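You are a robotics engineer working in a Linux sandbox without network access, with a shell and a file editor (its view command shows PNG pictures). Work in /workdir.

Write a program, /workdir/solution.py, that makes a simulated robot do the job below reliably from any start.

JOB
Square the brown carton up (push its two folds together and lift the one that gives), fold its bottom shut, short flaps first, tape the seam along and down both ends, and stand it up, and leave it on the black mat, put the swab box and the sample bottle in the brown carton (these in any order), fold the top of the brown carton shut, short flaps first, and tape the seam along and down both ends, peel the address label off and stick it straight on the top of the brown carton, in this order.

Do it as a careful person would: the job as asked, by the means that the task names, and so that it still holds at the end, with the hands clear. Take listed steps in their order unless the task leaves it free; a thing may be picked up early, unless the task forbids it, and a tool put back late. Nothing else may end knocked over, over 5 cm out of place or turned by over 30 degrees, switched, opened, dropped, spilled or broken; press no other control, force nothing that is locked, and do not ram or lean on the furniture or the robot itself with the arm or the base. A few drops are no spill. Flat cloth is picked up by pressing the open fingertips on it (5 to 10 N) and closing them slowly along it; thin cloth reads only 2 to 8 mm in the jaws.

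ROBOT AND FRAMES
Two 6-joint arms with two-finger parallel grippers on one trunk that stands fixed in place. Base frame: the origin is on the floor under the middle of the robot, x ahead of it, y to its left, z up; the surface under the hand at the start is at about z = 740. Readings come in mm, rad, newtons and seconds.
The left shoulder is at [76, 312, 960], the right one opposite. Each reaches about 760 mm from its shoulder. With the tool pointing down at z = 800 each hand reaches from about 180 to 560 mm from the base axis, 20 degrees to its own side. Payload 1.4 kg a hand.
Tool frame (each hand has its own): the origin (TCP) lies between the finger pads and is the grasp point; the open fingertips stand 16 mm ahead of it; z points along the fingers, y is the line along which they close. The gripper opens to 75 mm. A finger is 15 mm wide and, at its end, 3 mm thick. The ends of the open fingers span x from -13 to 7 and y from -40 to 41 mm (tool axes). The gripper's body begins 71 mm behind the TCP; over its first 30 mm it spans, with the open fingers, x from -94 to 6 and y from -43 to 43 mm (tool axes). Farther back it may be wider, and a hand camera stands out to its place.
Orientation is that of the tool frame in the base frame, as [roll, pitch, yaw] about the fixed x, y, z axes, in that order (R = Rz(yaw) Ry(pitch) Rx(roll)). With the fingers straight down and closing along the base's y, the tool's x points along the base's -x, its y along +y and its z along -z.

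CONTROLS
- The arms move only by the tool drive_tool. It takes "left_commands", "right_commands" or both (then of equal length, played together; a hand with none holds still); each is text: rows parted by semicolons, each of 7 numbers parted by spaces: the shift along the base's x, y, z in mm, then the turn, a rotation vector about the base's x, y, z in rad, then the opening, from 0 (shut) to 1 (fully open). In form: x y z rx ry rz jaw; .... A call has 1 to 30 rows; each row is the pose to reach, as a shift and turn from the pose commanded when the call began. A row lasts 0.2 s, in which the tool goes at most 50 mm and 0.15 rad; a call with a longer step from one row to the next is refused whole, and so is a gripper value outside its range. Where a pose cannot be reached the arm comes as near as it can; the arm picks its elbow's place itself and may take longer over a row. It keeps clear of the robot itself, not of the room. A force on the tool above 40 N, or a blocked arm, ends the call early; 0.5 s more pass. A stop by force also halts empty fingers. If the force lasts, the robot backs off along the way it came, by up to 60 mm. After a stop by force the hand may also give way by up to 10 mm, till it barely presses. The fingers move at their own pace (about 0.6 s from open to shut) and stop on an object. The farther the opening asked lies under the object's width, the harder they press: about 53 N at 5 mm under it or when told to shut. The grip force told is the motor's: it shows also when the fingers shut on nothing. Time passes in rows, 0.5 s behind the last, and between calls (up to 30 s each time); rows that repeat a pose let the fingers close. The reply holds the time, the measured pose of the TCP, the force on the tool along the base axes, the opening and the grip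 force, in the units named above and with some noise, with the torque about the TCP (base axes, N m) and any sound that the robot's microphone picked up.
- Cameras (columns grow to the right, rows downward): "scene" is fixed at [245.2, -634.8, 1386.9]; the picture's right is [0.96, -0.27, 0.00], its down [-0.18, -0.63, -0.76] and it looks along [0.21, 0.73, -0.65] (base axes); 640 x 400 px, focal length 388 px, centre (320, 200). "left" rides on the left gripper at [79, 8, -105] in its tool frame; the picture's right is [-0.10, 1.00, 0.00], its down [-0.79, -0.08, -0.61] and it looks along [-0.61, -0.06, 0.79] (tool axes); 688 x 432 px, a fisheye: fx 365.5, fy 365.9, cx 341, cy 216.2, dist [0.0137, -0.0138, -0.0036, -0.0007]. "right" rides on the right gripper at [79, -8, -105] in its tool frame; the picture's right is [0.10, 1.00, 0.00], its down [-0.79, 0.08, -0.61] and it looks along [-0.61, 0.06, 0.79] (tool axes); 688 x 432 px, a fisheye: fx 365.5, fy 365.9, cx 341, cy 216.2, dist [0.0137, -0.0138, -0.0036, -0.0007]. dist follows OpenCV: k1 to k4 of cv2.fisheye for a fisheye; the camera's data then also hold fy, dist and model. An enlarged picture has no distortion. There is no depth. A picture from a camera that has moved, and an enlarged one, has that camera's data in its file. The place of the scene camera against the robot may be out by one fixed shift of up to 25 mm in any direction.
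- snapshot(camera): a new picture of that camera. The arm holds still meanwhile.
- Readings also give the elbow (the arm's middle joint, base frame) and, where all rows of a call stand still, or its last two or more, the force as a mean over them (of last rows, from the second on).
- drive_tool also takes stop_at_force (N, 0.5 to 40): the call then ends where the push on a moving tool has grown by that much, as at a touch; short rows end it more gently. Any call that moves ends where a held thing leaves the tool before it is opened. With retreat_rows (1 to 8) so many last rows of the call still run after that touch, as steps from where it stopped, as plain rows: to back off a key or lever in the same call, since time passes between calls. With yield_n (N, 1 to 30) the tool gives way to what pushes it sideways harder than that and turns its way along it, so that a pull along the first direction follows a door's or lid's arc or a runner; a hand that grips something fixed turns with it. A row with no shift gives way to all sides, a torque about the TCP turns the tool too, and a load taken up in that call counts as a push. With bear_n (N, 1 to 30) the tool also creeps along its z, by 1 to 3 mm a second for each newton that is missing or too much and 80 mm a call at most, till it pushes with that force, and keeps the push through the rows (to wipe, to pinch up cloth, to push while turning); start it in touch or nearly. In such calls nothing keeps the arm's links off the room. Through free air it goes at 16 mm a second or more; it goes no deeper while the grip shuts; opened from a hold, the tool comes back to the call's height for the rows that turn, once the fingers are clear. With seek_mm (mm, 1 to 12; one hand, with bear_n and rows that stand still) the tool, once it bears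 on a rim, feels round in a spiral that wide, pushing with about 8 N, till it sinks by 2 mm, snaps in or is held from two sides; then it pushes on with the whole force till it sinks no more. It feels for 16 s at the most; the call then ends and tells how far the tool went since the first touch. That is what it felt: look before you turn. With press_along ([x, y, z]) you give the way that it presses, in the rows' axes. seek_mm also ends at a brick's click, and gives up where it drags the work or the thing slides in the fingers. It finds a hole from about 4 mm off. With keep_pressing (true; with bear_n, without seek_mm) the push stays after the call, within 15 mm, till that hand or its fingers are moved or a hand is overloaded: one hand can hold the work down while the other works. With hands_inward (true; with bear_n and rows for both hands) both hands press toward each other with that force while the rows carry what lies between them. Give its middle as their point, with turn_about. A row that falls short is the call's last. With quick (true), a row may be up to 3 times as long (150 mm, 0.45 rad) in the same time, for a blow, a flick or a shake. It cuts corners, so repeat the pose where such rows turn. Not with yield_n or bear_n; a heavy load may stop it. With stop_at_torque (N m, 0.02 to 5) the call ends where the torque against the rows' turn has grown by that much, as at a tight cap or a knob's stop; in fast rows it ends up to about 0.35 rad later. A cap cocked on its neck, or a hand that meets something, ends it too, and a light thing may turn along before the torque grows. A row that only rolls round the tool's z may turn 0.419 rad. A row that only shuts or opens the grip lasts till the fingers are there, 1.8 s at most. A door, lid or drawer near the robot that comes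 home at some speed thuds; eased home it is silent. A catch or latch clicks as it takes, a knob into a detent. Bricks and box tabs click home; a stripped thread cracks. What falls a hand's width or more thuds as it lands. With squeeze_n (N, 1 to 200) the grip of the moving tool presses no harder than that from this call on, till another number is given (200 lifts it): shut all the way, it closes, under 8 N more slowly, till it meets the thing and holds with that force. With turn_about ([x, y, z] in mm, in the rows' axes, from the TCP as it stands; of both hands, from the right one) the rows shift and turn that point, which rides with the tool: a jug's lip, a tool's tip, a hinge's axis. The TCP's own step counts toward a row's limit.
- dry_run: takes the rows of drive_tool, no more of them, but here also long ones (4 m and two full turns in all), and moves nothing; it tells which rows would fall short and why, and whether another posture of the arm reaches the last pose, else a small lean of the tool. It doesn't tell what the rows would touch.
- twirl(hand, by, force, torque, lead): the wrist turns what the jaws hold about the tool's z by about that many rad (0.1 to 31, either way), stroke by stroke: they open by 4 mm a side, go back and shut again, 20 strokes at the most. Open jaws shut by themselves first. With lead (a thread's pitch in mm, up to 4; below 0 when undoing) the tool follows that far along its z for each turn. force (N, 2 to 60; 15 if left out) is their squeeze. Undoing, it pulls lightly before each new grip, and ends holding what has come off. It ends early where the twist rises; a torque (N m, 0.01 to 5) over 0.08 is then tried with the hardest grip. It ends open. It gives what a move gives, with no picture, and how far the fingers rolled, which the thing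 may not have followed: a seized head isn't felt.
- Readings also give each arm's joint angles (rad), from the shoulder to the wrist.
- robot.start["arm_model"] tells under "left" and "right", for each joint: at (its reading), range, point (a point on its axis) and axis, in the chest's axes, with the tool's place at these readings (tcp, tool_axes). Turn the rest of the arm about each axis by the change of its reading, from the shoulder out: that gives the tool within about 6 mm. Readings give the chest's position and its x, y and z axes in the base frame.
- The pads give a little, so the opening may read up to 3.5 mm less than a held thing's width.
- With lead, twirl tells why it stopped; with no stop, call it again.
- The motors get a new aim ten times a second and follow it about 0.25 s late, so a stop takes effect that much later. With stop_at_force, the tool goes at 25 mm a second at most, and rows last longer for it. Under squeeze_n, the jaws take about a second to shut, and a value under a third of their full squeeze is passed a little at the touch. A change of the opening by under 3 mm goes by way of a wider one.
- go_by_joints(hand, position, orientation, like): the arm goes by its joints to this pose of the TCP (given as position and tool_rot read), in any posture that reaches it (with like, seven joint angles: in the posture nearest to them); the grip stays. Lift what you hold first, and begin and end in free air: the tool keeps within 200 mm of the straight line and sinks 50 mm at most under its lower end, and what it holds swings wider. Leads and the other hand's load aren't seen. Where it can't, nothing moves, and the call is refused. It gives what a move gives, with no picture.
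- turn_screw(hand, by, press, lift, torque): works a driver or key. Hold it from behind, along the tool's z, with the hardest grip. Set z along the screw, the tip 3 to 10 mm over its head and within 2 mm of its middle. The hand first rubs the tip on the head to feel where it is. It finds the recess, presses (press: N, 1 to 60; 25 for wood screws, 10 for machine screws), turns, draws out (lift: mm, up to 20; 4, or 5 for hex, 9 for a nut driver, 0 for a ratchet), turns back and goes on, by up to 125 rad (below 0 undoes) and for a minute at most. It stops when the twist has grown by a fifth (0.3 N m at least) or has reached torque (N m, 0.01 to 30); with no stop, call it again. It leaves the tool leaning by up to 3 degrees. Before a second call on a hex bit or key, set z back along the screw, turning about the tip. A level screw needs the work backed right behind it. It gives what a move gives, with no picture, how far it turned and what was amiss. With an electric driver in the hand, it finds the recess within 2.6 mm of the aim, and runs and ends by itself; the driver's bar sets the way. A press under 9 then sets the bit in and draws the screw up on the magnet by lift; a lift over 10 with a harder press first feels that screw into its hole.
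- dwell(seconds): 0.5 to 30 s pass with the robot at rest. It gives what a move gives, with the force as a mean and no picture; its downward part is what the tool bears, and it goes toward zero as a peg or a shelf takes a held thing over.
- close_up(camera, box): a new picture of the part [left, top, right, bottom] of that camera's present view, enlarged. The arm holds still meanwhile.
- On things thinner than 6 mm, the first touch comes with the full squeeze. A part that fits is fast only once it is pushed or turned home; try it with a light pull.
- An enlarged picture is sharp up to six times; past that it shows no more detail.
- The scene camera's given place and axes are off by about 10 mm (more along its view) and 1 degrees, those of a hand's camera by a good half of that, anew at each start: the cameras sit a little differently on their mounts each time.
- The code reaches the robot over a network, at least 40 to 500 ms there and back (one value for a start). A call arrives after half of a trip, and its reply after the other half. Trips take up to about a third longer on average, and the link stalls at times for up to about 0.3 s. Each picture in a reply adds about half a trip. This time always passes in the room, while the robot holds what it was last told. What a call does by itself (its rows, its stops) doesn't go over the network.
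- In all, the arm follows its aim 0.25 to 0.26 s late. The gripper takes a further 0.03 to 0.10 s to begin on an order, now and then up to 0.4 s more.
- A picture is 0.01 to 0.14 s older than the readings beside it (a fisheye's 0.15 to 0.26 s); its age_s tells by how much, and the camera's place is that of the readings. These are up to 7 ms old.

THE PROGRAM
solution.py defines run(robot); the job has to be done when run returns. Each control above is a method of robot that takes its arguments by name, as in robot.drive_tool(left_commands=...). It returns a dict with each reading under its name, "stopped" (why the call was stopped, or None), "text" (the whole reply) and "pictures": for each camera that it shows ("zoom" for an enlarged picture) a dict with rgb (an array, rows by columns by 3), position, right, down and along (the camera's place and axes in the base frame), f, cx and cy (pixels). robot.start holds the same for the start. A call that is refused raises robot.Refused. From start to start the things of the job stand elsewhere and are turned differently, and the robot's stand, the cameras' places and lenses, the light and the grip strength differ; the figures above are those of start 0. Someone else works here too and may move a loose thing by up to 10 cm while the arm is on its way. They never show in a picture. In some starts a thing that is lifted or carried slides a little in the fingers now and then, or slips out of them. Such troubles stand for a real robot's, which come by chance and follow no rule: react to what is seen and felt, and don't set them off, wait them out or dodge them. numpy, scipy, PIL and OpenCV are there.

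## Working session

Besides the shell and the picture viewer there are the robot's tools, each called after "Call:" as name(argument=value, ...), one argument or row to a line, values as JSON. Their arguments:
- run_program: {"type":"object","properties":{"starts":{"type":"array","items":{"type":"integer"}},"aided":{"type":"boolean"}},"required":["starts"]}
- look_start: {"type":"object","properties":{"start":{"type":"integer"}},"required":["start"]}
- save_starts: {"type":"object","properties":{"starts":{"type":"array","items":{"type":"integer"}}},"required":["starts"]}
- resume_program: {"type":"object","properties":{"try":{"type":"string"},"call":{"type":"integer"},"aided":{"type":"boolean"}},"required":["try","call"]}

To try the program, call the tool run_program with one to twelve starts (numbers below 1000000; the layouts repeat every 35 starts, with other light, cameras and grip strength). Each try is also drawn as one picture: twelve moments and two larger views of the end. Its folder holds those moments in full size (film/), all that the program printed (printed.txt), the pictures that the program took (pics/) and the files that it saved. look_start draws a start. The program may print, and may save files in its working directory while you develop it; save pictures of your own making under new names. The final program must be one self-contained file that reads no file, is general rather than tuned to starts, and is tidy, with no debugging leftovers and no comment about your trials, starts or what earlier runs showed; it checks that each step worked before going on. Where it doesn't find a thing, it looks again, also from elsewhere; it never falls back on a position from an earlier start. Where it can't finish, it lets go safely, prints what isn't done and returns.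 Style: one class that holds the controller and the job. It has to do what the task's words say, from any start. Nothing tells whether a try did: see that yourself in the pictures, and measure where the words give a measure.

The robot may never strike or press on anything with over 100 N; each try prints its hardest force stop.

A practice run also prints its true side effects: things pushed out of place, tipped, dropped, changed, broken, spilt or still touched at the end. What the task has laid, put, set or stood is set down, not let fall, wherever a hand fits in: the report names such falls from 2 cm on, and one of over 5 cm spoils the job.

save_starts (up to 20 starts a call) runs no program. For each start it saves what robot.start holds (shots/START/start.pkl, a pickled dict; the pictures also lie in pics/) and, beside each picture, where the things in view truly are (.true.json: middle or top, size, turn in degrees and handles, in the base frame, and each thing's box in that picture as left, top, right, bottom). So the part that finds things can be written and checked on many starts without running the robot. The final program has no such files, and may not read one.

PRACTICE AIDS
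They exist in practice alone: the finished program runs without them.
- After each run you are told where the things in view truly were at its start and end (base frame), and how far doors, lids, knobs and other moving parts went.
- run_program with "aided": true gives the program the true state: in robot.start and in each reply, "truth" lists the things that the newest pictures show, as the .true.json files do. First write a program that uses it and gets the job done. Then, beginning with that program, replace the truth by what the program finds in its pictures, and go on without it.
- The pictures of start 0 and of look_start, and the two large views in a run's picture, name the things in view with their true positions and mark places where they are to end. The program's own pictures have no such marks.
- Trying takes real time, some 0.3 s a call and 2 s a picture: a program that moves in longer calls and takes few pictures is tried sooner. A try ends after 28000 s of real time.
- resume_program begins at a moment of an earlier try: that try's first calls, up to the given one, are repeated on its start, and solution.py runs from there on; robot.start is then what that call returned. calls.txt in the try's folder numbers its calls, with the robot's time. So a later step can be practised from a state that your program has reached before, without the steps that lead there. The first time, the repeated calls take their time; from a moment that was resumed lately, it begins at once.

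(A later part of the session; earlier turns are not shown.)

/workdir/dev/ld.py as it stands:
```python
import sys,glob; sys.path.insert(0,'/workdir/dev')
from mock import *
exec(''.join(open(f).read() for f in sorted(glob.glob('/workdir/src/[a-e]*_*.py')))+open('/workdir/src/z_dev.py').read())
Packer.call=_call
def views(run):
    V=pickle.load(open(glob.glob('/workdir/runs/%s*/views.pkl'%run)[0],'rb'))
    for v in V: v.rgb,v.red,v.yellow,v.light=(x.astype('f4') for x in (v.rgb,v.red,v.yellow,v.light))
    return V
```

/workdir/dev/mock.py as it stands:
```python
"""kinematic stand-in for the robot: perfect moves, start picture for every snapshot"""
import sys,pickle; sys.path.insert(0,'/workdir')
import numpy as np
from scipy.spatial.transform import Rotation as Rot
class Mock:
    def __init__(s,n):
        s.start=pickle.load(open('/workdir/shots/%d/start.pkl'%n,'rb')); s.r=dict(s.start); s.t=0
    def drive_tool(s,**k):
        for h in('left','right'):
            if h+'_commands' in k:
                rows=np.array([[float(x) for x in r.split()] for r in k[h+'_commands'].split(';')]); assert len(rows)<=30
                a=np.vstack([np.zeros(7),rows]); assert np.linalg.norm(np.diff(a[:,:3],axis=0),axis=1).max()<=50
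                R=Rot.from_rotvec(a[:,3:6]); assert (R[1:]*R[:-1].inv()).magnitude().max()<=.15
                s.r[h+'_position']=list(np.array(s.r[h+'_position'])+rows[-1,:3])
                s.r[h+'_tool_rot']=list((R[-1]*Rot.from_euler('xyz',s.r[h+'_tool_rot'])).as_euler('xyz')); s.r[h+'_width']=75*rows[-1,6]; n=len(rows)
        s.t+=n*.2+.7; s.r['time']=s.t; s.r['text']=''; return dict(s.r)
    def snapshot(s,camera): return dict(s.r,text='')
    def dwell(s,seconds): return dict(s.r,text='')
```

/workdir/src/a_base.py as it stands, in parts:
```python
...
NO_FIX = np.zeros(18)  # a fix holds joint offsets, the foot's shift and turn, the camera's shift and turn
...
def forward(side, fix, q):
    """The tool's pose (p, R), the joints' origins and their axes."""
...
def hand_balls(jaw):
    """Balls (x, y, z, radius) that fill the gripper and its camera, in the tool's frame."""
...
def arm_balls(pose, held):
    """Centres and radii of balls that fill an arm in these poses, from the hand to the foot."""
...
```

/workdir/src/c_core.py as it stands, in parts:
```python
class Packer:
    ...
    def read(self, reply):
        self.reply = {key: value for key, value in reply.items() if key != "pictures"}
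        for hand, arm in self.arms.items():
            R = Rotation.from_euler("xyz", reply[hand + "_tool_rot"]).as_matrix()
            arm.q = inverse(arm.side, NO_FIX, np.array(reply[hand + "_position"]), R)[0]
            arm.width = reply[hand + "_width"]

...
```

```bash
cd /workdir; G='TROUBLE|END|Not done|^   \[.*[^p]$|lower|held gun|droop' W=170 N=16 ./logs | sed 's/C[=~].* \(y-*[0-9]*\) G/\1 G/; s/C[=~].*//; s/ BB=.*//; s/(0.0 0.0 0.0)//'
```

```text
== 099_start6
169 held gun  (6 4 -1.9 0.8) 0.9 y-92 G(412 -327 961) y88 t90
169 plan droop 0.0 0.0
403 held gun  (11 0.9 -5 0.5) 0.9 y-90 G(405 -335 898) y91 t90 BT=52 FT=52 LT=87 LW=89 RT=90
403 plan droop 0.0 0.0
END calls 519 cpu 71 time 1241.3 troubles 0 MB 281
== 099_start24
   [81] stopped in row 15 (right hand): the force on the tool passed its limit at 40 N (the readings are from after the stop); the commanded pose is now the measured one 
TROUBLE drive<move<_dmove<play<open_tube<square RuntimeError('a move was cut short: stopped in row 15 (right hand): the force on the tool passed its limit at 40 N (the re
   [118] stopped in row 4 (right hand): the arm was blocked; the commanded pose is now the measured one (8 28 127 6 -47 4) (34 21 144 -51 16 63) (8 28 128 6 -47 5) (34 21
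TROUBLE drive<move<_dmove<reach<carry<stand RuntimeError('a move was cut short: stopped in row 4 (right hand): the arm was blocked; the commanded pose is now the measured
206 held gun  (9 -7 4 1.5) 0.9 y-83 G(471 -273 967) y98 t89
206 plan droop 0.0 0.0
   [234] left hand out of reach, approached as far as the arm can: row 10 (row 10: the arm would meet the other arm; short by 13.0 mm and 0.052 rad) (-43 23 78 49 6 -2.4)
TROUBLE drive<move<_dmove<hold_down<tape_down<tape<close RuntimeError('a move was cut short: out of reach')
   [236] right hand out of reach, approached as far as the arm can: row 1 (row 1: the arm would meet the other arm; short by 3.0 mm and 0.0 rad) (-42 23 78 53 6 -2.5) (71
TROUBLE drive<move<_dmove<withdraw RuntimeError('a move was cut short: out of reach')
278 held gun  (5 4 -1.7 2.7) 0.8 y-82 G(467 -270 967) y97 t90 LW=87 
278 plan droop 0.0 0.0
506 held gun  (11 4 -1.2 0.5) 0.9 y-84 G(458 -272 900) y96 t89 BT=52 FT=53 LT=88 LW=87 RT=90
506 plan droop 0.0 0.0
END calls 622 cpu 79 time 1356.5 troubles 4 MB 325
== 099_start25
262 held gun  (9 7 0.6 1.9) 0.9 y-87 G(477 -333 961) y95 t89
262 plan droop 0.0 0.0
488 held gun  (9 5 -3 0.6) 0.9 y-86 G(466 -334 900) y97 t89 BT=52 FT=53 LT=88 LW=87 RT=89
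488 plan droop 0.0 0.0
END calls 609 cpu 70 time 1455.8 troubles 0 MB 281
== 099_start26
208 held gun  (11 -2.0 -0.1 1.2) 0.9 y-86 G(419 -315 966) y96 t88
208 plan droop 0.0 0.0
   [300] stopped in row 2 (left hand): the force on the tool passed its limit at 44 N (the readings are from after the stop); the commanded pose is now the measured one (
TROUBLE drive<move<_dmove<reach<pick<stow RuntimeError('a move was cut short: stopped in row 2 (left hand): the force on the tool passed its limit at 44 N (the readings a
467 held gun  (4 5 -0.2 1.8) 0.9 y-86 G(414 -316 898) y96 t89 BT=52 FT=53 LT=88 LW=87 RT=89
467 plan droop 0.0 0.6
END calls 584 cpu 86 time 1233.9 troubles 1 MB 281
== 099_start27
185 held gun  (2.3 -7 -1.4 3) 0.8 y-88 G(464 -320 966) y94 t89
185 plan droop 0.0 0.0
404 held gun  (8 8 -1.2 0.7) 0.9 y-83 G(482 -312 899) y99 t89 BT=52 FT=53 LT=87 LW=89 RT=92
404 plan droop 0.0 0.0
END calls 523 cpu 63 time 1074.6 troubles 0 MB 320
== 099_start28
333 held gun  (10 5 -2.2 0.8) 0.9 y-82 G(492 -299 961) y100 t89 LW=88 
333 plan droop 0.0 0.0
   [359] left hand out of reach, approached as far as the arm can: row 9 (row 9: the arm would meet the other arm; short by 6.0 mm and 0.017 rad) (-37 29 71 48 -0.4 -15) 
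TROUBLE drive<move<_dmove<hold_down<tape_down<tape<close RuntimeError('a move was cut short: out of reach')
   [361] right hand out of reach, approached as far as the arm can: row 1 (row 1: the arm would meet the other arm; short by 10.0 mm and 0.0 rad) (-37 29 80 41 -0.4 -15) 
TROUBLE drive<move<_dmove<withdraw RuntimeError('a move was cut short: out of reach')
398 held gun  (8 -0.2 0.9 0.1) 0.9 y-82 G(489 -297 962) y99 t90 LW=88 
398 plan droop 0.0 0.0
   [424] left hand out of reach, approached as far as the arm can: row 11 (row 11: the arm would meet the other arm; short by 9.0 mm and 0.035 rad) (-37 27 74 45 -1.4 -15
TROUBLE drive<move<_dmove<hold_down<tape_down<tape<close RuntimeError('a move was cut short: out of reach')
470 held gun  (8 1.5 -1.4 -0.0) 0.8 y-79 G(504 -300 962) y102 t90 LW=88 
470 plan droop 0.0 0.0
694 held gun  (9 10 -8 -0.8) 0.9 y-82 G(476 -296 893) y98 t90 BT=52 FT=53 LT=87 LW=88 RT=91
694 plan droop 0.7 0.0
737 plan lower -2 -9
END calls 811 cpu 114 time 1856.8 troubles 7 MB 279
== 099_start29
191 held gun  (2.0 1.6 0.7 1.5) 0.9 y-87 G(452 -324 966) y93 t89
191 plan droop 0.0 0.0
415 held gun  (4 -3 0.1 1.2) 0.9 y-88 G(429 -330 900) y94 t89 BT=52 FT=53 LT=87 LW=90 RT=89
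415 plan droop 0.0 0.2
END calls 528 cpu 70 time 1121.1 troubles 0 MB 277
== 099_start30
   [171] stopped in row 16 (right hand): the held thing left the tool; the commanded pose is now the measured one (10 -22 118 74 -0.2 0.1) (-13 37 98 41 1.1 110) (10 -22 
TROUBLE drive<travel<_dtravel<take_gun<tape<close RuntimeError('a move was cut short: stopped in row 16 (right hand): the held thing left the tool; the commanded pose is 
TROUBLE move<_dmove<reach<pick<stage_gun<take_gun<tape<close RuntimeError('the right hand cannot reach [ 584. -498.  766.]')
TROUBLE pick<stage_gun<take_gun<tape<close RuntimeError('there is no room to grip the gun')
TROUBLE pick<stage_gun<take_gun<tape<close RuntimeError('there is no room to grip the gun')
TROUBLE pick<stage_gun<take_gun<tape<close RuntimeError('there is no room to grip the gun')
TROUBLE pick<return_gun<give_up RuntimeError('there is no room to grip the gun')
Not done: fold and tape the long bottom flaps; stand the carton up; put the swab box in; put the sample bottle in; slide the carton back; fold the short top flaps; fold a
END calls 232 cpu 38 time 469.6 troubles 6 MB 288
== 099_start31
244 held gun  (9 4 -3 -5) 0.9 y-87 G(410 -281 960) y85 t93
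244 plan droop 4 -3
269 held gun  (12 3 11 -9) 0.9 y-87 G(423 -279 953) y74 t97
269 plan droop 11 -6
294 held gun  (10 6 -5 11) 0.9 y-87 G(395 -286 965) y116 t79
294 plan droop 2.5 0.0
   [410] stopped in row 3 (left hand): the held thing left the tool; the commanded pose is now the measured one (17 -10 153 25 -4 23) (-10 -22 118 74 -0.0 -0.4) (17 -16 1
TROUBLE drive<move<_dmove<pick<stow RuntimeError('a move was cut short: stopped in row 3 (left hand): the held thing left the tool; the commanded pose is now the measured
TROUBLE travel<_dtravel<take_gun<tape<close RuntimeError('the right hand cannot reach its next pose')
TROUBLE travel<_dtravel<take_gun<tape<close RuntimeError('the right hand cannot reach its next pose')
TROUBLE travel<_dtravel<take_gun<tape<close RuntimeError('the right hand cannot reach its next pose')
TROUBLE travel<_dtravel<take_gun<tape<close RuntimeError('the right hand cannot reach its next pose')
TROUBLE travel<_dtravel<take_gun<tape<close RuntimeError('the right hand cannot reach its next pose')
TROUBLE pick<return_gun<give_up RuntimeError('there is no room to grip the gun')
Not done: fold and tape the long top flaps; leave the carton on the mat; stick the label on; put the tape gun back
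END calls 686 cpu 90 time 1417.4 troubles 8 MB 278
== 099_start32
177 held gun  (7 9 -0.6 1.7) 0.9 y-82 G(478 -331 964) y99 t89
177 plan droop 0.0 0.0
   [201] left hand out of reach, approached as far as the arm can: row 22 (row 22: the arm would meet the other arm; short by 11.0 mm and 0.017 rad) (25 -15 105 78 -0.2 0
TROUBLE drive<travel<_dtravel<hold_down<tape_down<tape<close RuntimeError('a move was cut short: out of reach')
   [203] right hand out of reach, approached as far as the arm can: row 1 (row 1: the arm would meet the other arm; short by 13.0 mm and 0.0 rad) (-42 37 56 56 6 -7) (71 
TROUBLE drive<move<_dmove<withdraw RuntimeError('a move was cut short: out of reach')
242 held gun  (7 8 0.0 2.0) 0.9 y-82 G(480 -331 964) y100 t89 LW=87 
242 plan droop 0.0 0.0
460 held gun  (10 8 -2.1 1.8) 0.9 y-83 G(457 -320 897) y100 t88 BT=52 FT=53 LT=88 LW=87 RT=90
460 plan droop 0.0 0.0
END calls 581 cpu 70 time 1329.7 troubles 2 MB 281
== 099_start33
166 held gun  (8 2.7 -1.9 2.0) 0.9 y-85 G(483 -332 959) y97 t89
166 plan droop 0.0 0.0
384 held gun  (8 6 -3 0.9) 0.9 y-85 G(468 -325 895) y98 t89 BT=52 FT=53 LT=87 LW=89 RT=91
384 plan droop 0.0 0.0
END calls 500 cpu 56 time 1062.4 troubles 0 MB 278
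== 099_start34
   [606] hardest press of base, trunk or arm so far: 34 N (10 -22 118 74 0.1 -0.5) (0.8 31 100 37 2.1 -7) (10 -22 118 74 0.1 -0.5) (0.8 31 100 37 2.1 -7)
   [607] hardest press of base, trunk or arm so far: 34 N (10 -22 118 74 0.1 -0.5) (0.8 31 100 37 2.1 -7) (10 -22 118 74 0.1 -0.5) (0.7 35 100 34 2.2 -7)
   [608] hardest press of base, trunk or arm so far: 34 N (10 -22 118 74 0.1 -0.5) (0.7 35 100 34 2.2 -7) (10 -22 118 74 0.1 -0.5) (0.7 35 100 33 2.2 -7)
   [609] hardest press of base, trunk or arm so far: 34 N (10 -22 118 74 0.1 -0.5) (0.7 35 100 33 2.2 -7) (10 -22 118 74 0.1 -0.5) (0.7 36 100 32 2.2 -7)
   [610] hardest press of base, trunk or arm so far: 34 N (10 -22 118 74 0.1 -0.5) (0.7 36 100 32 2.2 -7) (10 -22 118 74 0.1 -0.5) (0.7 37 101 31 2.2 -7)
   [611] hardest press of base, trunk or arm so far: 34 N (10 -22 118 74 0.1 -0.5) (0.7 37 101 31 2.2 -7) (10 -22 118 74 0.1 -0.5) (0.8 38 101 30 2.2 -7)
   [612] hardest press of base, trunk or arm so far: 34 N (10 -22 118 74 0.1 -0.5) (0.8 38 101 30 2.2 -7) (10 -22 118 74 0.1 -0.5) (0.7 38 102 29 2.2 -7)
   [613] hardest press of base, trunk or arm so far: 34 N (10 -22 118 74 0.1 -0.5) (0.7 38 102 29 2.2 -7) (10 -22 118 74 0.2 -0.5) (0.7 39 102 28 2.2 -7)
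   [614] hardest press of base, trunk or arm so far: 34 N (10 -22 118 74 0.2 -0.5) (0.7 39 102 28 2.2 -7) (10 -22 118 74 0.2 -0.5) (0.8 39 102 28 2.1 -7)
   [615] hardest press of base, trunk or arm so far: 34 N (10 -22 118 74 0.2 -0.5) (0.8 39 102 28 2.1 -7) (10 -22 118 74 0.2 -0.5) (0.7 39 102 28 2.4 -7)
   [616] hardest press of base, trunk or arm so far: 34 N (10 -22 118 74 0.2 -0.5) (0.7 39 102 28 2.4 -7) (10 -22 118 74 0.2 -0.5) (0.8 26 105 34 2.2 -7)
   [618] hardest press of base, trunk or arm so far: 34 N (10 -22 118 74 0.2 -0.5) (0.8 26 105 34 2.2 -7) (10 -22 118 74 0.5 -0.8) (0.8 26 105 34 2.2 -7)
   [619] hardest press of base, trunk or arm so far: 34 N (10 -22 118 74 0.5 -0.8) (0.8 26 105 34 2.2 -7) (10 -22 118 74 0.5 -0.8) (0.7 26 106 34 2.3 -7)
   [620] hardest press of base, trunk or arm so far: 34 N (10 -22 118 74 0.5 -0.8) (0.7 26 106 34 2.3 -7) (10 -22 118 74 0.4 -0.4) (0.7 26 105 34 2.3 -7)
   [621] hardest press of base, trunk or arm so far: 34 N (10 -22 118 74 0.4 -0.4) (0.7 26 105 34 2.3 -7) (10 -23 118 74 0.5 -0.4) (-10 -22 118 74 0.0 -0.4)
END calls 621 cpu 69 time 1395.7 troubles 4 MB 323
```

```bash
cd /workdir; f() { sed 's/ [BFLR][BT][=~].*//; s/ t90//; s/ LW.*//; s/(the readings.*measured one//; s/; the commanded pose is now the measured one//' | cut -c1-${1:-250}; }; grep -hE 'plan 1[3-7][05] \(' runs/099_*/log.txt | tr '\n' ';'; echo; grep -h "would meet" runs/099_*/log.txt | sed 's/out of reach.*meet the other arm;//'; echo; grep -n -m1 -B14 -A6 'hardest press' runs/099_start34/log.txt | f; grep TROUBLE runs/099_start34/log.txt | cut -c1-200
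```

```text
230 plan 140 (-23 27 -34 30 9) 9;303 plan 145 (-11 20 -36 37 -13) 19;529 plan 140 (-10 7 -46 30 -16) 29;286 plan 160 (-1.0 0.1 -41 36 -5) 35;512 plan 165 (0.3 0.2 -40 35 -0.7) 51;231 plan 155 (-7 5 -29 37 -32) 31;490 plan 155 (-6 10 -38 40 4) 35;210 plan 150 (-16 29 -34 34 -15) 28;427 plan 160 (0.2 -0.5 -39 35 -0.5) 44;225 plan 145 (-19 34 -43 31 -12) 14;293 plan 150 (-9 30 -45 32 -20) 21;356 plan 150 (-16 28 -45 33 -18) 25;421 plan 150 (-15 26 -46 34 -20) 25;493 plan 160 (-12 17 -34 45 -12) 35;717 plan 145 (-5 10 -43 31 -11) 33;214 plan 150 (-18 27 -46 34 -20) 25;438 plan 155 (-1.7 -1.3 -39 35 4) 42;318 plan 150 (-4 -3 -24 42 -34) 28;200 plan 160 (-0.5 1.0 -39 36 2.3) 35;265 plan 165 (0.5 0.5 -39 35 -2.2) 35;483 plan 155 (0.0 -2.1 -39 35 -0.5) 46;189 plan 160 (-0.7 6 -37 36 -13) 38;407 plan 160 (0.0 -0.7 -39 35 2.6) 50;233 plan 145 (-15 28 -31 35 3) 22;449 plan 140 (-15 18 -33 31 0.9) 29;525 plan 145 (-10 11 -36 35 -2.3) 35;193 plan 150 (-5 28 -47 29 -26) 20;426 plan 160 (0.1 -0.2 -40 35 0.6) 39;
   [234] left hand  short by 13.0 mm and 0.052 rad) (-43 23 78 49 6 -2.4) (71 58 50 -19 -64 -48) (-43 23 90 37 6 -2.5) (71 58 50 -19 -64 -48)
   [236] right hand  short by 3.0 mm and 0.0 rad) (-42 23 78 53 6 -2.5) (71 58 50 -19 -64 -48) (-42 23 78 53 6 -2.5) (71 57 49 -18 -64 -48)
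   [229] left hand  short by 8.0 mm and 0.0 rad) (-37 29 70 51 0.4 -9) (69 59 50 -23 -58 -54) (-37 29 79 42 0.4 -9) (69 59 50 -23 -58 -54)
   [231] right hand  short by 9.0 mm and 0.0 rad) (-37 29 69 51 0.4 -9) (69 59 50 -23 -58 -54) (-37 29 69 51 0.4 -9) (69 59 49 -23 -58 -55)
   [294] left hand  short by 6.0 mm and 0.017 rad) (25 -15 105 78 -0.1 -0.2) (69 61 47 -20 -58 -57) (-36 30 66 52 -0.3 -17) (69 61 47 -20 -58 -57)
   [296] right hand  short by 12.0 mm and 0.0 rad) (-36 30 66 52 -0.2 -17) (70 61 47 -20 -58 -57) (-36 30 66 52 -0.2 -17) (70 61 47 -20 -58 -57)
   [359] left hand  short by 6.0 mm and 0.017 rad) (-37 29 71 48 -0.4 -15) (69 62 48 -23 -57 -59) (-37 29 82 36 -0.3 -15) (69 62 48 -24 -57 -59)
   [361] right hand  short by 10.0 mm and 0.0 rad) (-37 29 80 41 -0.4 -15) (69 62 48 -24 -57 -59) (-37 29 80 42 -0.4 -15) (69 62 48 -24 -57 -59)
   [424] left hand  short by 9.0 mm and 0.035 rad) (-37 27 74 45 -1.4 -15) (70 62 46 -22 -59 -58) (-37 28 86 34 -1.1 -15) (70 62 46 -22 -59 -58)
   [201] left hand  short by 11.0 mm and 0.017 rad) (25 -15 105 78 -0.2 0.1) (71 64 53 -30 -62 -71) (-41 37 56 56 6 -7) (71 64 53 -30 -62 -71)
   [203] right hand  short by 13.0 mm and 0.0 rad) (-42 37 56 56 6 -7) (71 64 53 -30 -62 -71) (-42 37 56 56 6 -7) (71 64 53 -30 -62 -71)

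23-80 touch 335 l(471 182 744) F(5 11 2) r(406 -147 751) F(-3 -9 0) C~[453  86 744] y-101 t0 
24-81 lift l(469 174 784) F(6 24 2) r(407 -143 753) F(-5 -22 -2) C~[453  86 744] y-101 t0
25-82 rock 320 -0.7 l(470 183 744) F(0 10 -2) r(413 -119 830) F(0 -9 4) C~[453  86 744] y-101 t0
26-83 arc 50 -0.1 l(471 184 744) F(-2 5 -2) r(418 -95 856) F(0 -6 6) C~[453  86 744] y-101 t0
27-84 arc 70 -0.2 l(472 184 744) F(-2 4 -1) r(427 -52 879) F(-5 -5 3) C~[453  86 744] y-101 t0
28-85 arc 90 -1.3 l(471 184 744) F(2 2 -2) r(437 -4 886) F(-4 -3 2) C~[453  86 744] y-101 t0
29-86 arc 110 8 l(471 185 745) F(2 5 -2) r(439 28 872) F(-6 -10 0) C~[453  86 744] y-101 t0
30-TROUBLE move<_dmove<play<open_tube<square RuntimeError('the right hand cannot reach [444.  49. 865.]')
31-94 lying_tube (450 84 -11) 78 C=[447  82 744] y-99 t0
32-100 arc 90 -15 l(461 175 753) F(4 1 -1) r(430 -10 880) F(-8 -6 0) C=[447  71 745] y-99 t1
33-101 arc 110 2.2 l(464 179 750) F(2 6 -1) r(432 20 868) F(-5 -9 0) C=[438  41 751] y-102 t4
34-103 over l(466 182 796) F(4 12 -7) r(434 31 870) F(-4 -15 17) C=[437  57 772] y-102 t17
35-104 off l(467 198 745) F(-5 0 1) r(420 -37 885) F(3 3 8) C=[435  52 744] y-103 t0
36-   [105] the left forearm leant on something, up to 41 N (-2.3 59 71 50 -29 9) (29 41 67 60 10 40) (12 48 86 66 -55 -23) (29 41 67 60 11 40)
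37:   [105] hardest press of base, trunk or arm so far: 34 N (-2.3 59 71 50 -29 9) (29 41 67 60 10 40) (12 48 86 66 -55 -23) (29 41 67 60 11 40)
38-   [105] stopped in row 14 (left hand): the arm was blocked (forearm on something outside) (-2.3 59 71 50 -29 9) (29 41 67 60 10 40) (12 48 86 66 -55 -23) (29 41 67 60 11 40)
39-TROUBLE drive<travel<_dtravel<peer<look<views_of<see_tube<square RuntimeError('a move was cut short: stopped in row 14 (left hand): the arm was blocked (forearm on something outside); the commanded pose is now the m
40-   [106] the left forearm leant on something, up to 13 N (12 48 86 66 -55 -23) (29 41 67 60 11 40) (12 48 86 66 -56 -23) (29 41 68 60 11 40)
41-   [106] hardest press of base, trunk or arm so far: 34 N (12 48 86 66 -55 -23) (29 41 67 60 11 40) (12 48 86 66 -56 -23) (29 41 68 60 11 40)
42-   [107] the left forearm leant on something, up to 13 N (12 48 86 66 -56 -23) (29 41 68 60 11 40) (12 48 86 66 -56 -23) (29 40 65 63 13 41)
43-   [107] hardest press of base, trunk or arm so far: 34 N (12 48 86 66 -56 -23) (29 41 68 60 11 40) (12 48 86 66 -56 -23) (29 40 65 63 13 41)
TROUBLE move<_dmove<play<open_tube<square RuntimeError('the right hand cannot reach [444.  49. 865.]')
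TROUBLE drive<travel<_dtravel<peer<look<views_of<see_tube<square RuntimeError('a move was cut short: stopped in row 14 (left hand): the arm was blocked (forearm on something outside); the commanded po
TROUBLE drive<travel<_dtravel<park<put_away RuntimeError('a move was cut short: stopped in row 3 (left hand): the arm was blocked; the commanded pose is now the measured one')
TROUBLE check_tape<close RuntimeError('the tape does not cover the seam and both ends')
```

```bash
cd /workdir; f() { sed 's/ [BFLR][BT][=~].*//; s/ t90//; s/(the readings.*measured one//; s/; the commanded pose is now the measured one//' | cut -c1-${1:-250}; }; grep -B6 -A3 -E '^   \[(81|118)\]' runs/099_start24/log.txt | f; echo; grep -B6 -A6 -E '^   \[300\]' runs/099_start26/log.txt | f; echo;  grep -B4 -A22 -E '^   \[171\]' runs/099_start30/log.txt | f 200
```

```text
75 lift l(391 186 786) F(2 23 2) r(351 -136 754) F(-4 -22 1) C=[395  95 764] y-97 t12 LW=14
76 rock 321 0.3 l(395 195 746) F(3 10 -3) r(352 -112 830) F(-2 -11 4) C=[396  96 744] y-98 t0 LW=36
77 arc 50 2.7 l(395 196 745) F(3 7 -2) r(355 -88 856) F(-2 -7 5) C=[396  96 745] y-98 t1 LW=51
78 arc 70 2.2 l(395 198 745) F(1 4 -2) r(361 -43 881) F(-3 -5 6) C=[396  96 745] y-98 t1 LW=73
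79 arc 90 19 l(396 199 745) F(3 7 -2) r(364 -16 886) F(-3 -10 13) C=[396  96 745] y-98 t1 LW=84
80 arc 110 56 l(401 210 744) F(1 18 0) r(364 0.6 882) F(-3 -15 28) C=[398  94 744] y-99 t0 LW=90
   [81] stopped in row 15 (right hand): the force on the tool passed its limit at 40 N  (-7 32 120 12 -16 1.5) (44 33 80 57 -11 51) (-8 23 117 19 -13 -2.3) (46 36 75 57 -10 53)
TROUBLE drive<move<_dmove<play<open_tube<square RuntimeError('a move was cut short: stopped in row 15 (right hand): the force on the tool passed its limit at 40 N (the readings are from after the st
89 lying_tube (402 94 -10) 86 C=[400  92 744] y-101 t0 LW=84
DONE 2 square the carton up call 89 time 174.8
--
97 grip gun 22 27 l(222 331 980) F(-1 0 1) r(423 -293 750) F(2 -1 -1) C=[400  92 744] y-101 t0 LW=84
98 plan ((504 -275 82) 15) ((354 -210 -35) 18)
110 put gun (354 -210 -35) l(222 331 980) F(0 0 0) r(281 -181 820) F(1 0 -2) C=[400  92 744] y-101 t0 LW=84
DONE 3 lay the tape gun ready call 110 time 210.2
114 lying_tube (405 92 -9) 83 C=[400  91 744] y-101 t0 LW=84
114 plan (448 -17 10) (32 10) 18
   [118] stopped in row 4 (right hand): the arm was blocked (8 28 127 6 -47 4) (34 21 144 -51 16 63) (8 28 128 6 -47 5) (34 21 143 -53 18 64)
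TROUBLE drive<move<_dmove<reach<carry<stand RuntimeError('a move was cut short: stopped in row 4 (right hand): the arm was blocked')
126 lying_tube (442 101 -11) 83 C=[439  96 744] y-101 t0 LW=84
126 plan (447 -17 10) (35 10) 8

284 plan box False (180 0.0 0.0 12) 10
285 plan box False (180 0.0 0.0 12) 10
287 locate box (366 248 72) (-6 37 1.7) 0.8 0.6 C=[480 -46 794] y-87
287 plan box False (0.0 9 0.0 12) -5
290 locate box (367 249 73) (0.2 0.9 0.6) 0.9 0.9 C=[480 -46 794] y-87
295 locate box (368 252 73) (1.4 2.4 0.2) 0.9 1.0 C=[480 -46 794] y-87
   [300] stopped in row 2 (left hand): the force on the tool passed its limit at 44 N  (-2.4 21 121 40 4 -78) (-10 -22 118 74 0.2 -0.2) (-2.6 21 121 41 2.6 -77) (-10 -22 118 74 0.2 -0.0)
TROUBLE drive<move<_dmove<reach<pick<stow RuntimeError('a move was cut short: stopped in row 2 (left hand): the force on the tool passed its limit at 44 N (the readings are from after the stop
304 plan box False (180 0.0 0.0 12) -7
305 plan box True (0.0 15 8 -2.2) 12
307 locate box (367 249 73) (-0.6 -2.7 -0.4) 0.9 1.0 C=[480 -46 794] y-87
309 locate box (368 249 73) (0.1 -0.0 0.2) 0.9 1.0 C=[480 -46 794] y-87
312 grip box 46 12 l(370 249 759) F(0 0 0) r(228 -334 979) F(0 1 -1) C=[480 -46 794] y-87

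159 see (466 -69 3) 4 (474 524 584 576 642 626) (1.0 0.9) C=[394 -71 863] y-84
164 locate gun (484 -311 55) (-0.2 -4 -0.4) 0.9 1.0 C=[394 -71 863] y-84
166 locate gun (486 -309 54) (2.6 2.0 -0.5) 0.8 1.0 C=[394 -71 863] y-84
169 grip gun 22 27 l(233 328 980) F(0 0 1) r(469 -360 751) F(0 0 0) C=[394 -71 863] y-84
   [171] stopped in row 16 (right hand): the held thing left the tool (10 -22 118 74 -0.2 0.1) (-13 37 98 41 1.1 110) (10 -22 118 74 -0.2 0.0) (-19 1.1 125 -20 2.3 52)
TROUBLE drive<travel<_dtravel<take_gun<tape<close RuntimeError('a move was cut short: stopped in row 16 (right hand): the held thing left the tool')
180 locate gun (559 -418 95) (46 -26 10) 0.8 1.0 C=[394 -71 863] y-84
185 see (466 -68 4) 4 (489 544 609 636 703 687) (0.9 0.9) C=[394 -71 863] y-84
189 locate gun (573 -425 85) (14 -6 -10) 0.9 0.8 C=[394 -71 863] y-84
191 locate gun (573 -422 85) (-0.3 2.7 0.1) 0.7 1.0 C=[394 -71 863] y-84
TROUBLE move<_dmove<reach<pick<stage_gun<take_gun<tape<close RuntimeError('the right hand cannot reach [ 584. -498.  766.]')
201 see (466 -69 4) 4 (402 438 501 517 579 568) (0.9 1.0) C=[395 -70 863] y-84
TROUBLE pick<stage_gun<take_gun<tape<close RuntimeError('there is no room to grip the gun')
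211 see (467 -69 4) 4 (436 474 536 526 589 576) (1.0 0.9) C=[395 -70 863] y-84
TROUBLE pick<stage_gun<take_gun<tape<close RuntimeError('there is no room to grip the gun')
221 see (467 -68 4) 4 (466 506 577 559 629 614) (1.0 0.9) C=[395 -70 863] y-84
TROUBLE pick<stage_gun<take_gun<tape<close RuntimeError('there is no room to grip the gun')
TROUBLE pick<return_gun<give_up RuntimeError('there is no room to grip the gun')
Not done: fold and tape the long bottom flaps; stand the carton up; put the swab box in; put the sample bottle in; slide the carton back; fold the short top flaps; fold and tape the long top flaps; le
END calls 232 cpu 38 time 469.6 troubles 6 MB 288
```

```bash
cd /workdir; cat > /tmp/t3.py <<'EOF'
exec(open("/workdir/dev/ld.py").read())
import re
names=['hand']*len(hand_balls(0))+['wrist']*2+['knuckle']*2+['fore%d'%i for i in range(6)]+['upper%d'%i for i in range(5)]+['foot']*2
def gaps(ql,qr,fl,fr):
    (a,ra),(b,rb)=arm_balls(forward(1,fl,ql),hand_balls(0)),arm_balls(forward(-1,fr,qr),hand_balls(.3))
    D=cdist(a,b)-ra[:,None]-rb; o=[]
    for k in np.argsort(D.ravel())[:3]:
        i,j=divmod(k,len(b)); o.append('%s%s-%s%s %.0f'%(names[i],i if names[i]=='hand' else '',names[j],j if names[j]=='hand' else '',D[i,j]))
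    return o
for f in sorted(glob.glob('/workdir/runs/0[6-9]*/log.txt')):
    for l in open(f):
        if 'would meet the other' in l:
            qs=[np.array(x.split(),float) for x in re.findall(r'\(([-\d. ]+)\)',l) if len(x.split())==6]
            if len(qs)<4: continue
            ps=sorted(glob.glob(f[:-7]+'step*.pkl'))
            o=''
            if ps:
                d=pickle.load(open(ps[-1],'rb')); o=gaps(qs[2],qs[3],d['arms']['left']['fix'],d['arms']['right']['fix'])[0]
            print(f[14:-8],l[3:15],re.search(r'short by \S+',l).group(0),gaps(qs[2],qs[3],NO_FIX,NO_FIX),'real',o)
print(hand_balls(0)[-8:], len(hand_balls(0)))
EOF
python3 /tmp/t3.py
```

```text
071_start3 [304] right  short by 17.0 ['hand28-knuckle 18', 'hand27-knuckle 26', 'hand10-knuckle 32'] real hand28-knuckle 12
082_start0 [557] left h short by 14.0 ['hand18-knuckle 21', 'hand17-knuckle 22', 'hand21-knuckle 22'] real hand35-knuckle 22
098_start6 [444] left h short by 9.0 ['hand44-upper4 53', 'hand44-upper3 54', 'hand44-fore0 55'] real 
099_start24 [234] left h short by 13.0 ['hand44-hand44 24', 'fore2-fore4 27', 'fore2-fore5 28'] real hand44-hand44 25
099_start24 [236] right  short by 3.0 ['fore1-knuckle 21', 'upper3-wrist 27', 'fore2-knuckle 32'] real fore1-knuckle 22
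099_start28 [229] left h short by 8.0 ['fore1-knuckle 15', 'fore2-knuckle 23', 'hand44-hand44 27'] real fore1-knuckle 31
099_start28 [231] right  short by 9.0 ['fore1-knuckle 17', 'upper4-knuckle 28', 'upper3-wrist 29'] real fore1-knuckle 33
099_start28 [294] left h short by 6.0 ['fore1-knuckle 27', 'upper3-wrist 33', 'upper4-knuckle 34'] real upper3-knuckle 41
099_start28 [296] right  short by 12.0 ['upper3-knuckle 25', 'upper3-wrist 25', 'fore1-knuckle 26'] real upper3-knuckle 32
099_start28 [359] left h short by 6.0 ['fore1-knuckle 29', 'fore2-knuckle 34', 'upper3-knuckle 39'] real fore1-knuckle 45
099_start28 [361] right  short by 10.0 ['fore1-knuckle 30', 'fore2-knuckle 37', 'upper3-knuckle 39'] real fore1-knuckle 46
099_start28 [424] left h short by 9.0 ['fore1-knuckle 21', 'fore2-knuckle 29', 'upper3-knuckle 32'] real fore1-knuckle 37
099_start32 [201] left h short by 11.0 ['upper3-knuckle 24', 'upper2-wrist 27', 'upper2-fore5 35'] real upper3-knuckle 52
099_start32 [203] right  short by 13.0 ['upper3-knuckle 26', 'upper2-wrist 28', 'upper2-fore5 35'] real upper3-knuckle 54
[[  -4.   27.  -76.   17.]
 [ -40.    0. -110.   30.]
 [ -40.    0. -145.   30.]
 [ -78.    0. -100.   16.]
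 [  10.    0. -125.    9.]
 [  35.    0. -125.    9.]
 [  60.    0. -125.    9.]
 [  93.    0. -122.   18.]] 45
```

```bash
cd /workdir && ls && wc -l src/*.py && cat build && cat res | head -60
```

```text
backup
build
cl
dev
last
logs
pics
res
runs
shots
solution.py
src
start0
view
   378 src/a_base.py
    94 src/b_things.py
   505 src/c_core.py
   103 src/d0_survey.py
   163 src/d1_square.py
   195 src/d2_pick.py
   126 src/d3_carry.py
   147 src/d4_fold.py
   136 src/d5_tape.py
   109 src/d6_load.py
   113 src/d7_label.py
   105 src/d9_work.py
     3 src/e_run.py
    34 src/hook.py
   102 src/z_dev.py
  2313 total
#!/bin/bash
# build [hook.py] : dev build with the hook file appended; "final" builds the clean program
cd /workdir
if [ "$1" = final ]; then python3 dev/strip.py; else cat src/[a-e]*_*.py src/z_dev.py ${1:-src/hook.py} > solution.py; fi
python3 -c "import ast;ast.parse(open('solution.py').read())" && wc -l solution.py
#!/bin/bash
# res RUN FIRST [LAST]: dev build that resumes from the checkpoint before step FIRST of that run ("-" = from the start)
cd /workdir
if [ "$1" = - ]; then P=None; F=0; else D=$(ls -d runs/$1* | head -1); P="'/workdir/$D/step$(($2-1)).pkl'"; F=$2; python3 -c "
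import pickle; print('${D##*/}','call',pickle.load(open($P,'rb'))['n'])"; fi
sed -e "1s|.*|RESUME, FIRST, LAST = $P, $F, ${3:-99}|" -e "s|PREP|${PREP:-pass}|" src/hook.py > /tmp/hook.py; ./build /tmp/hook.py
```

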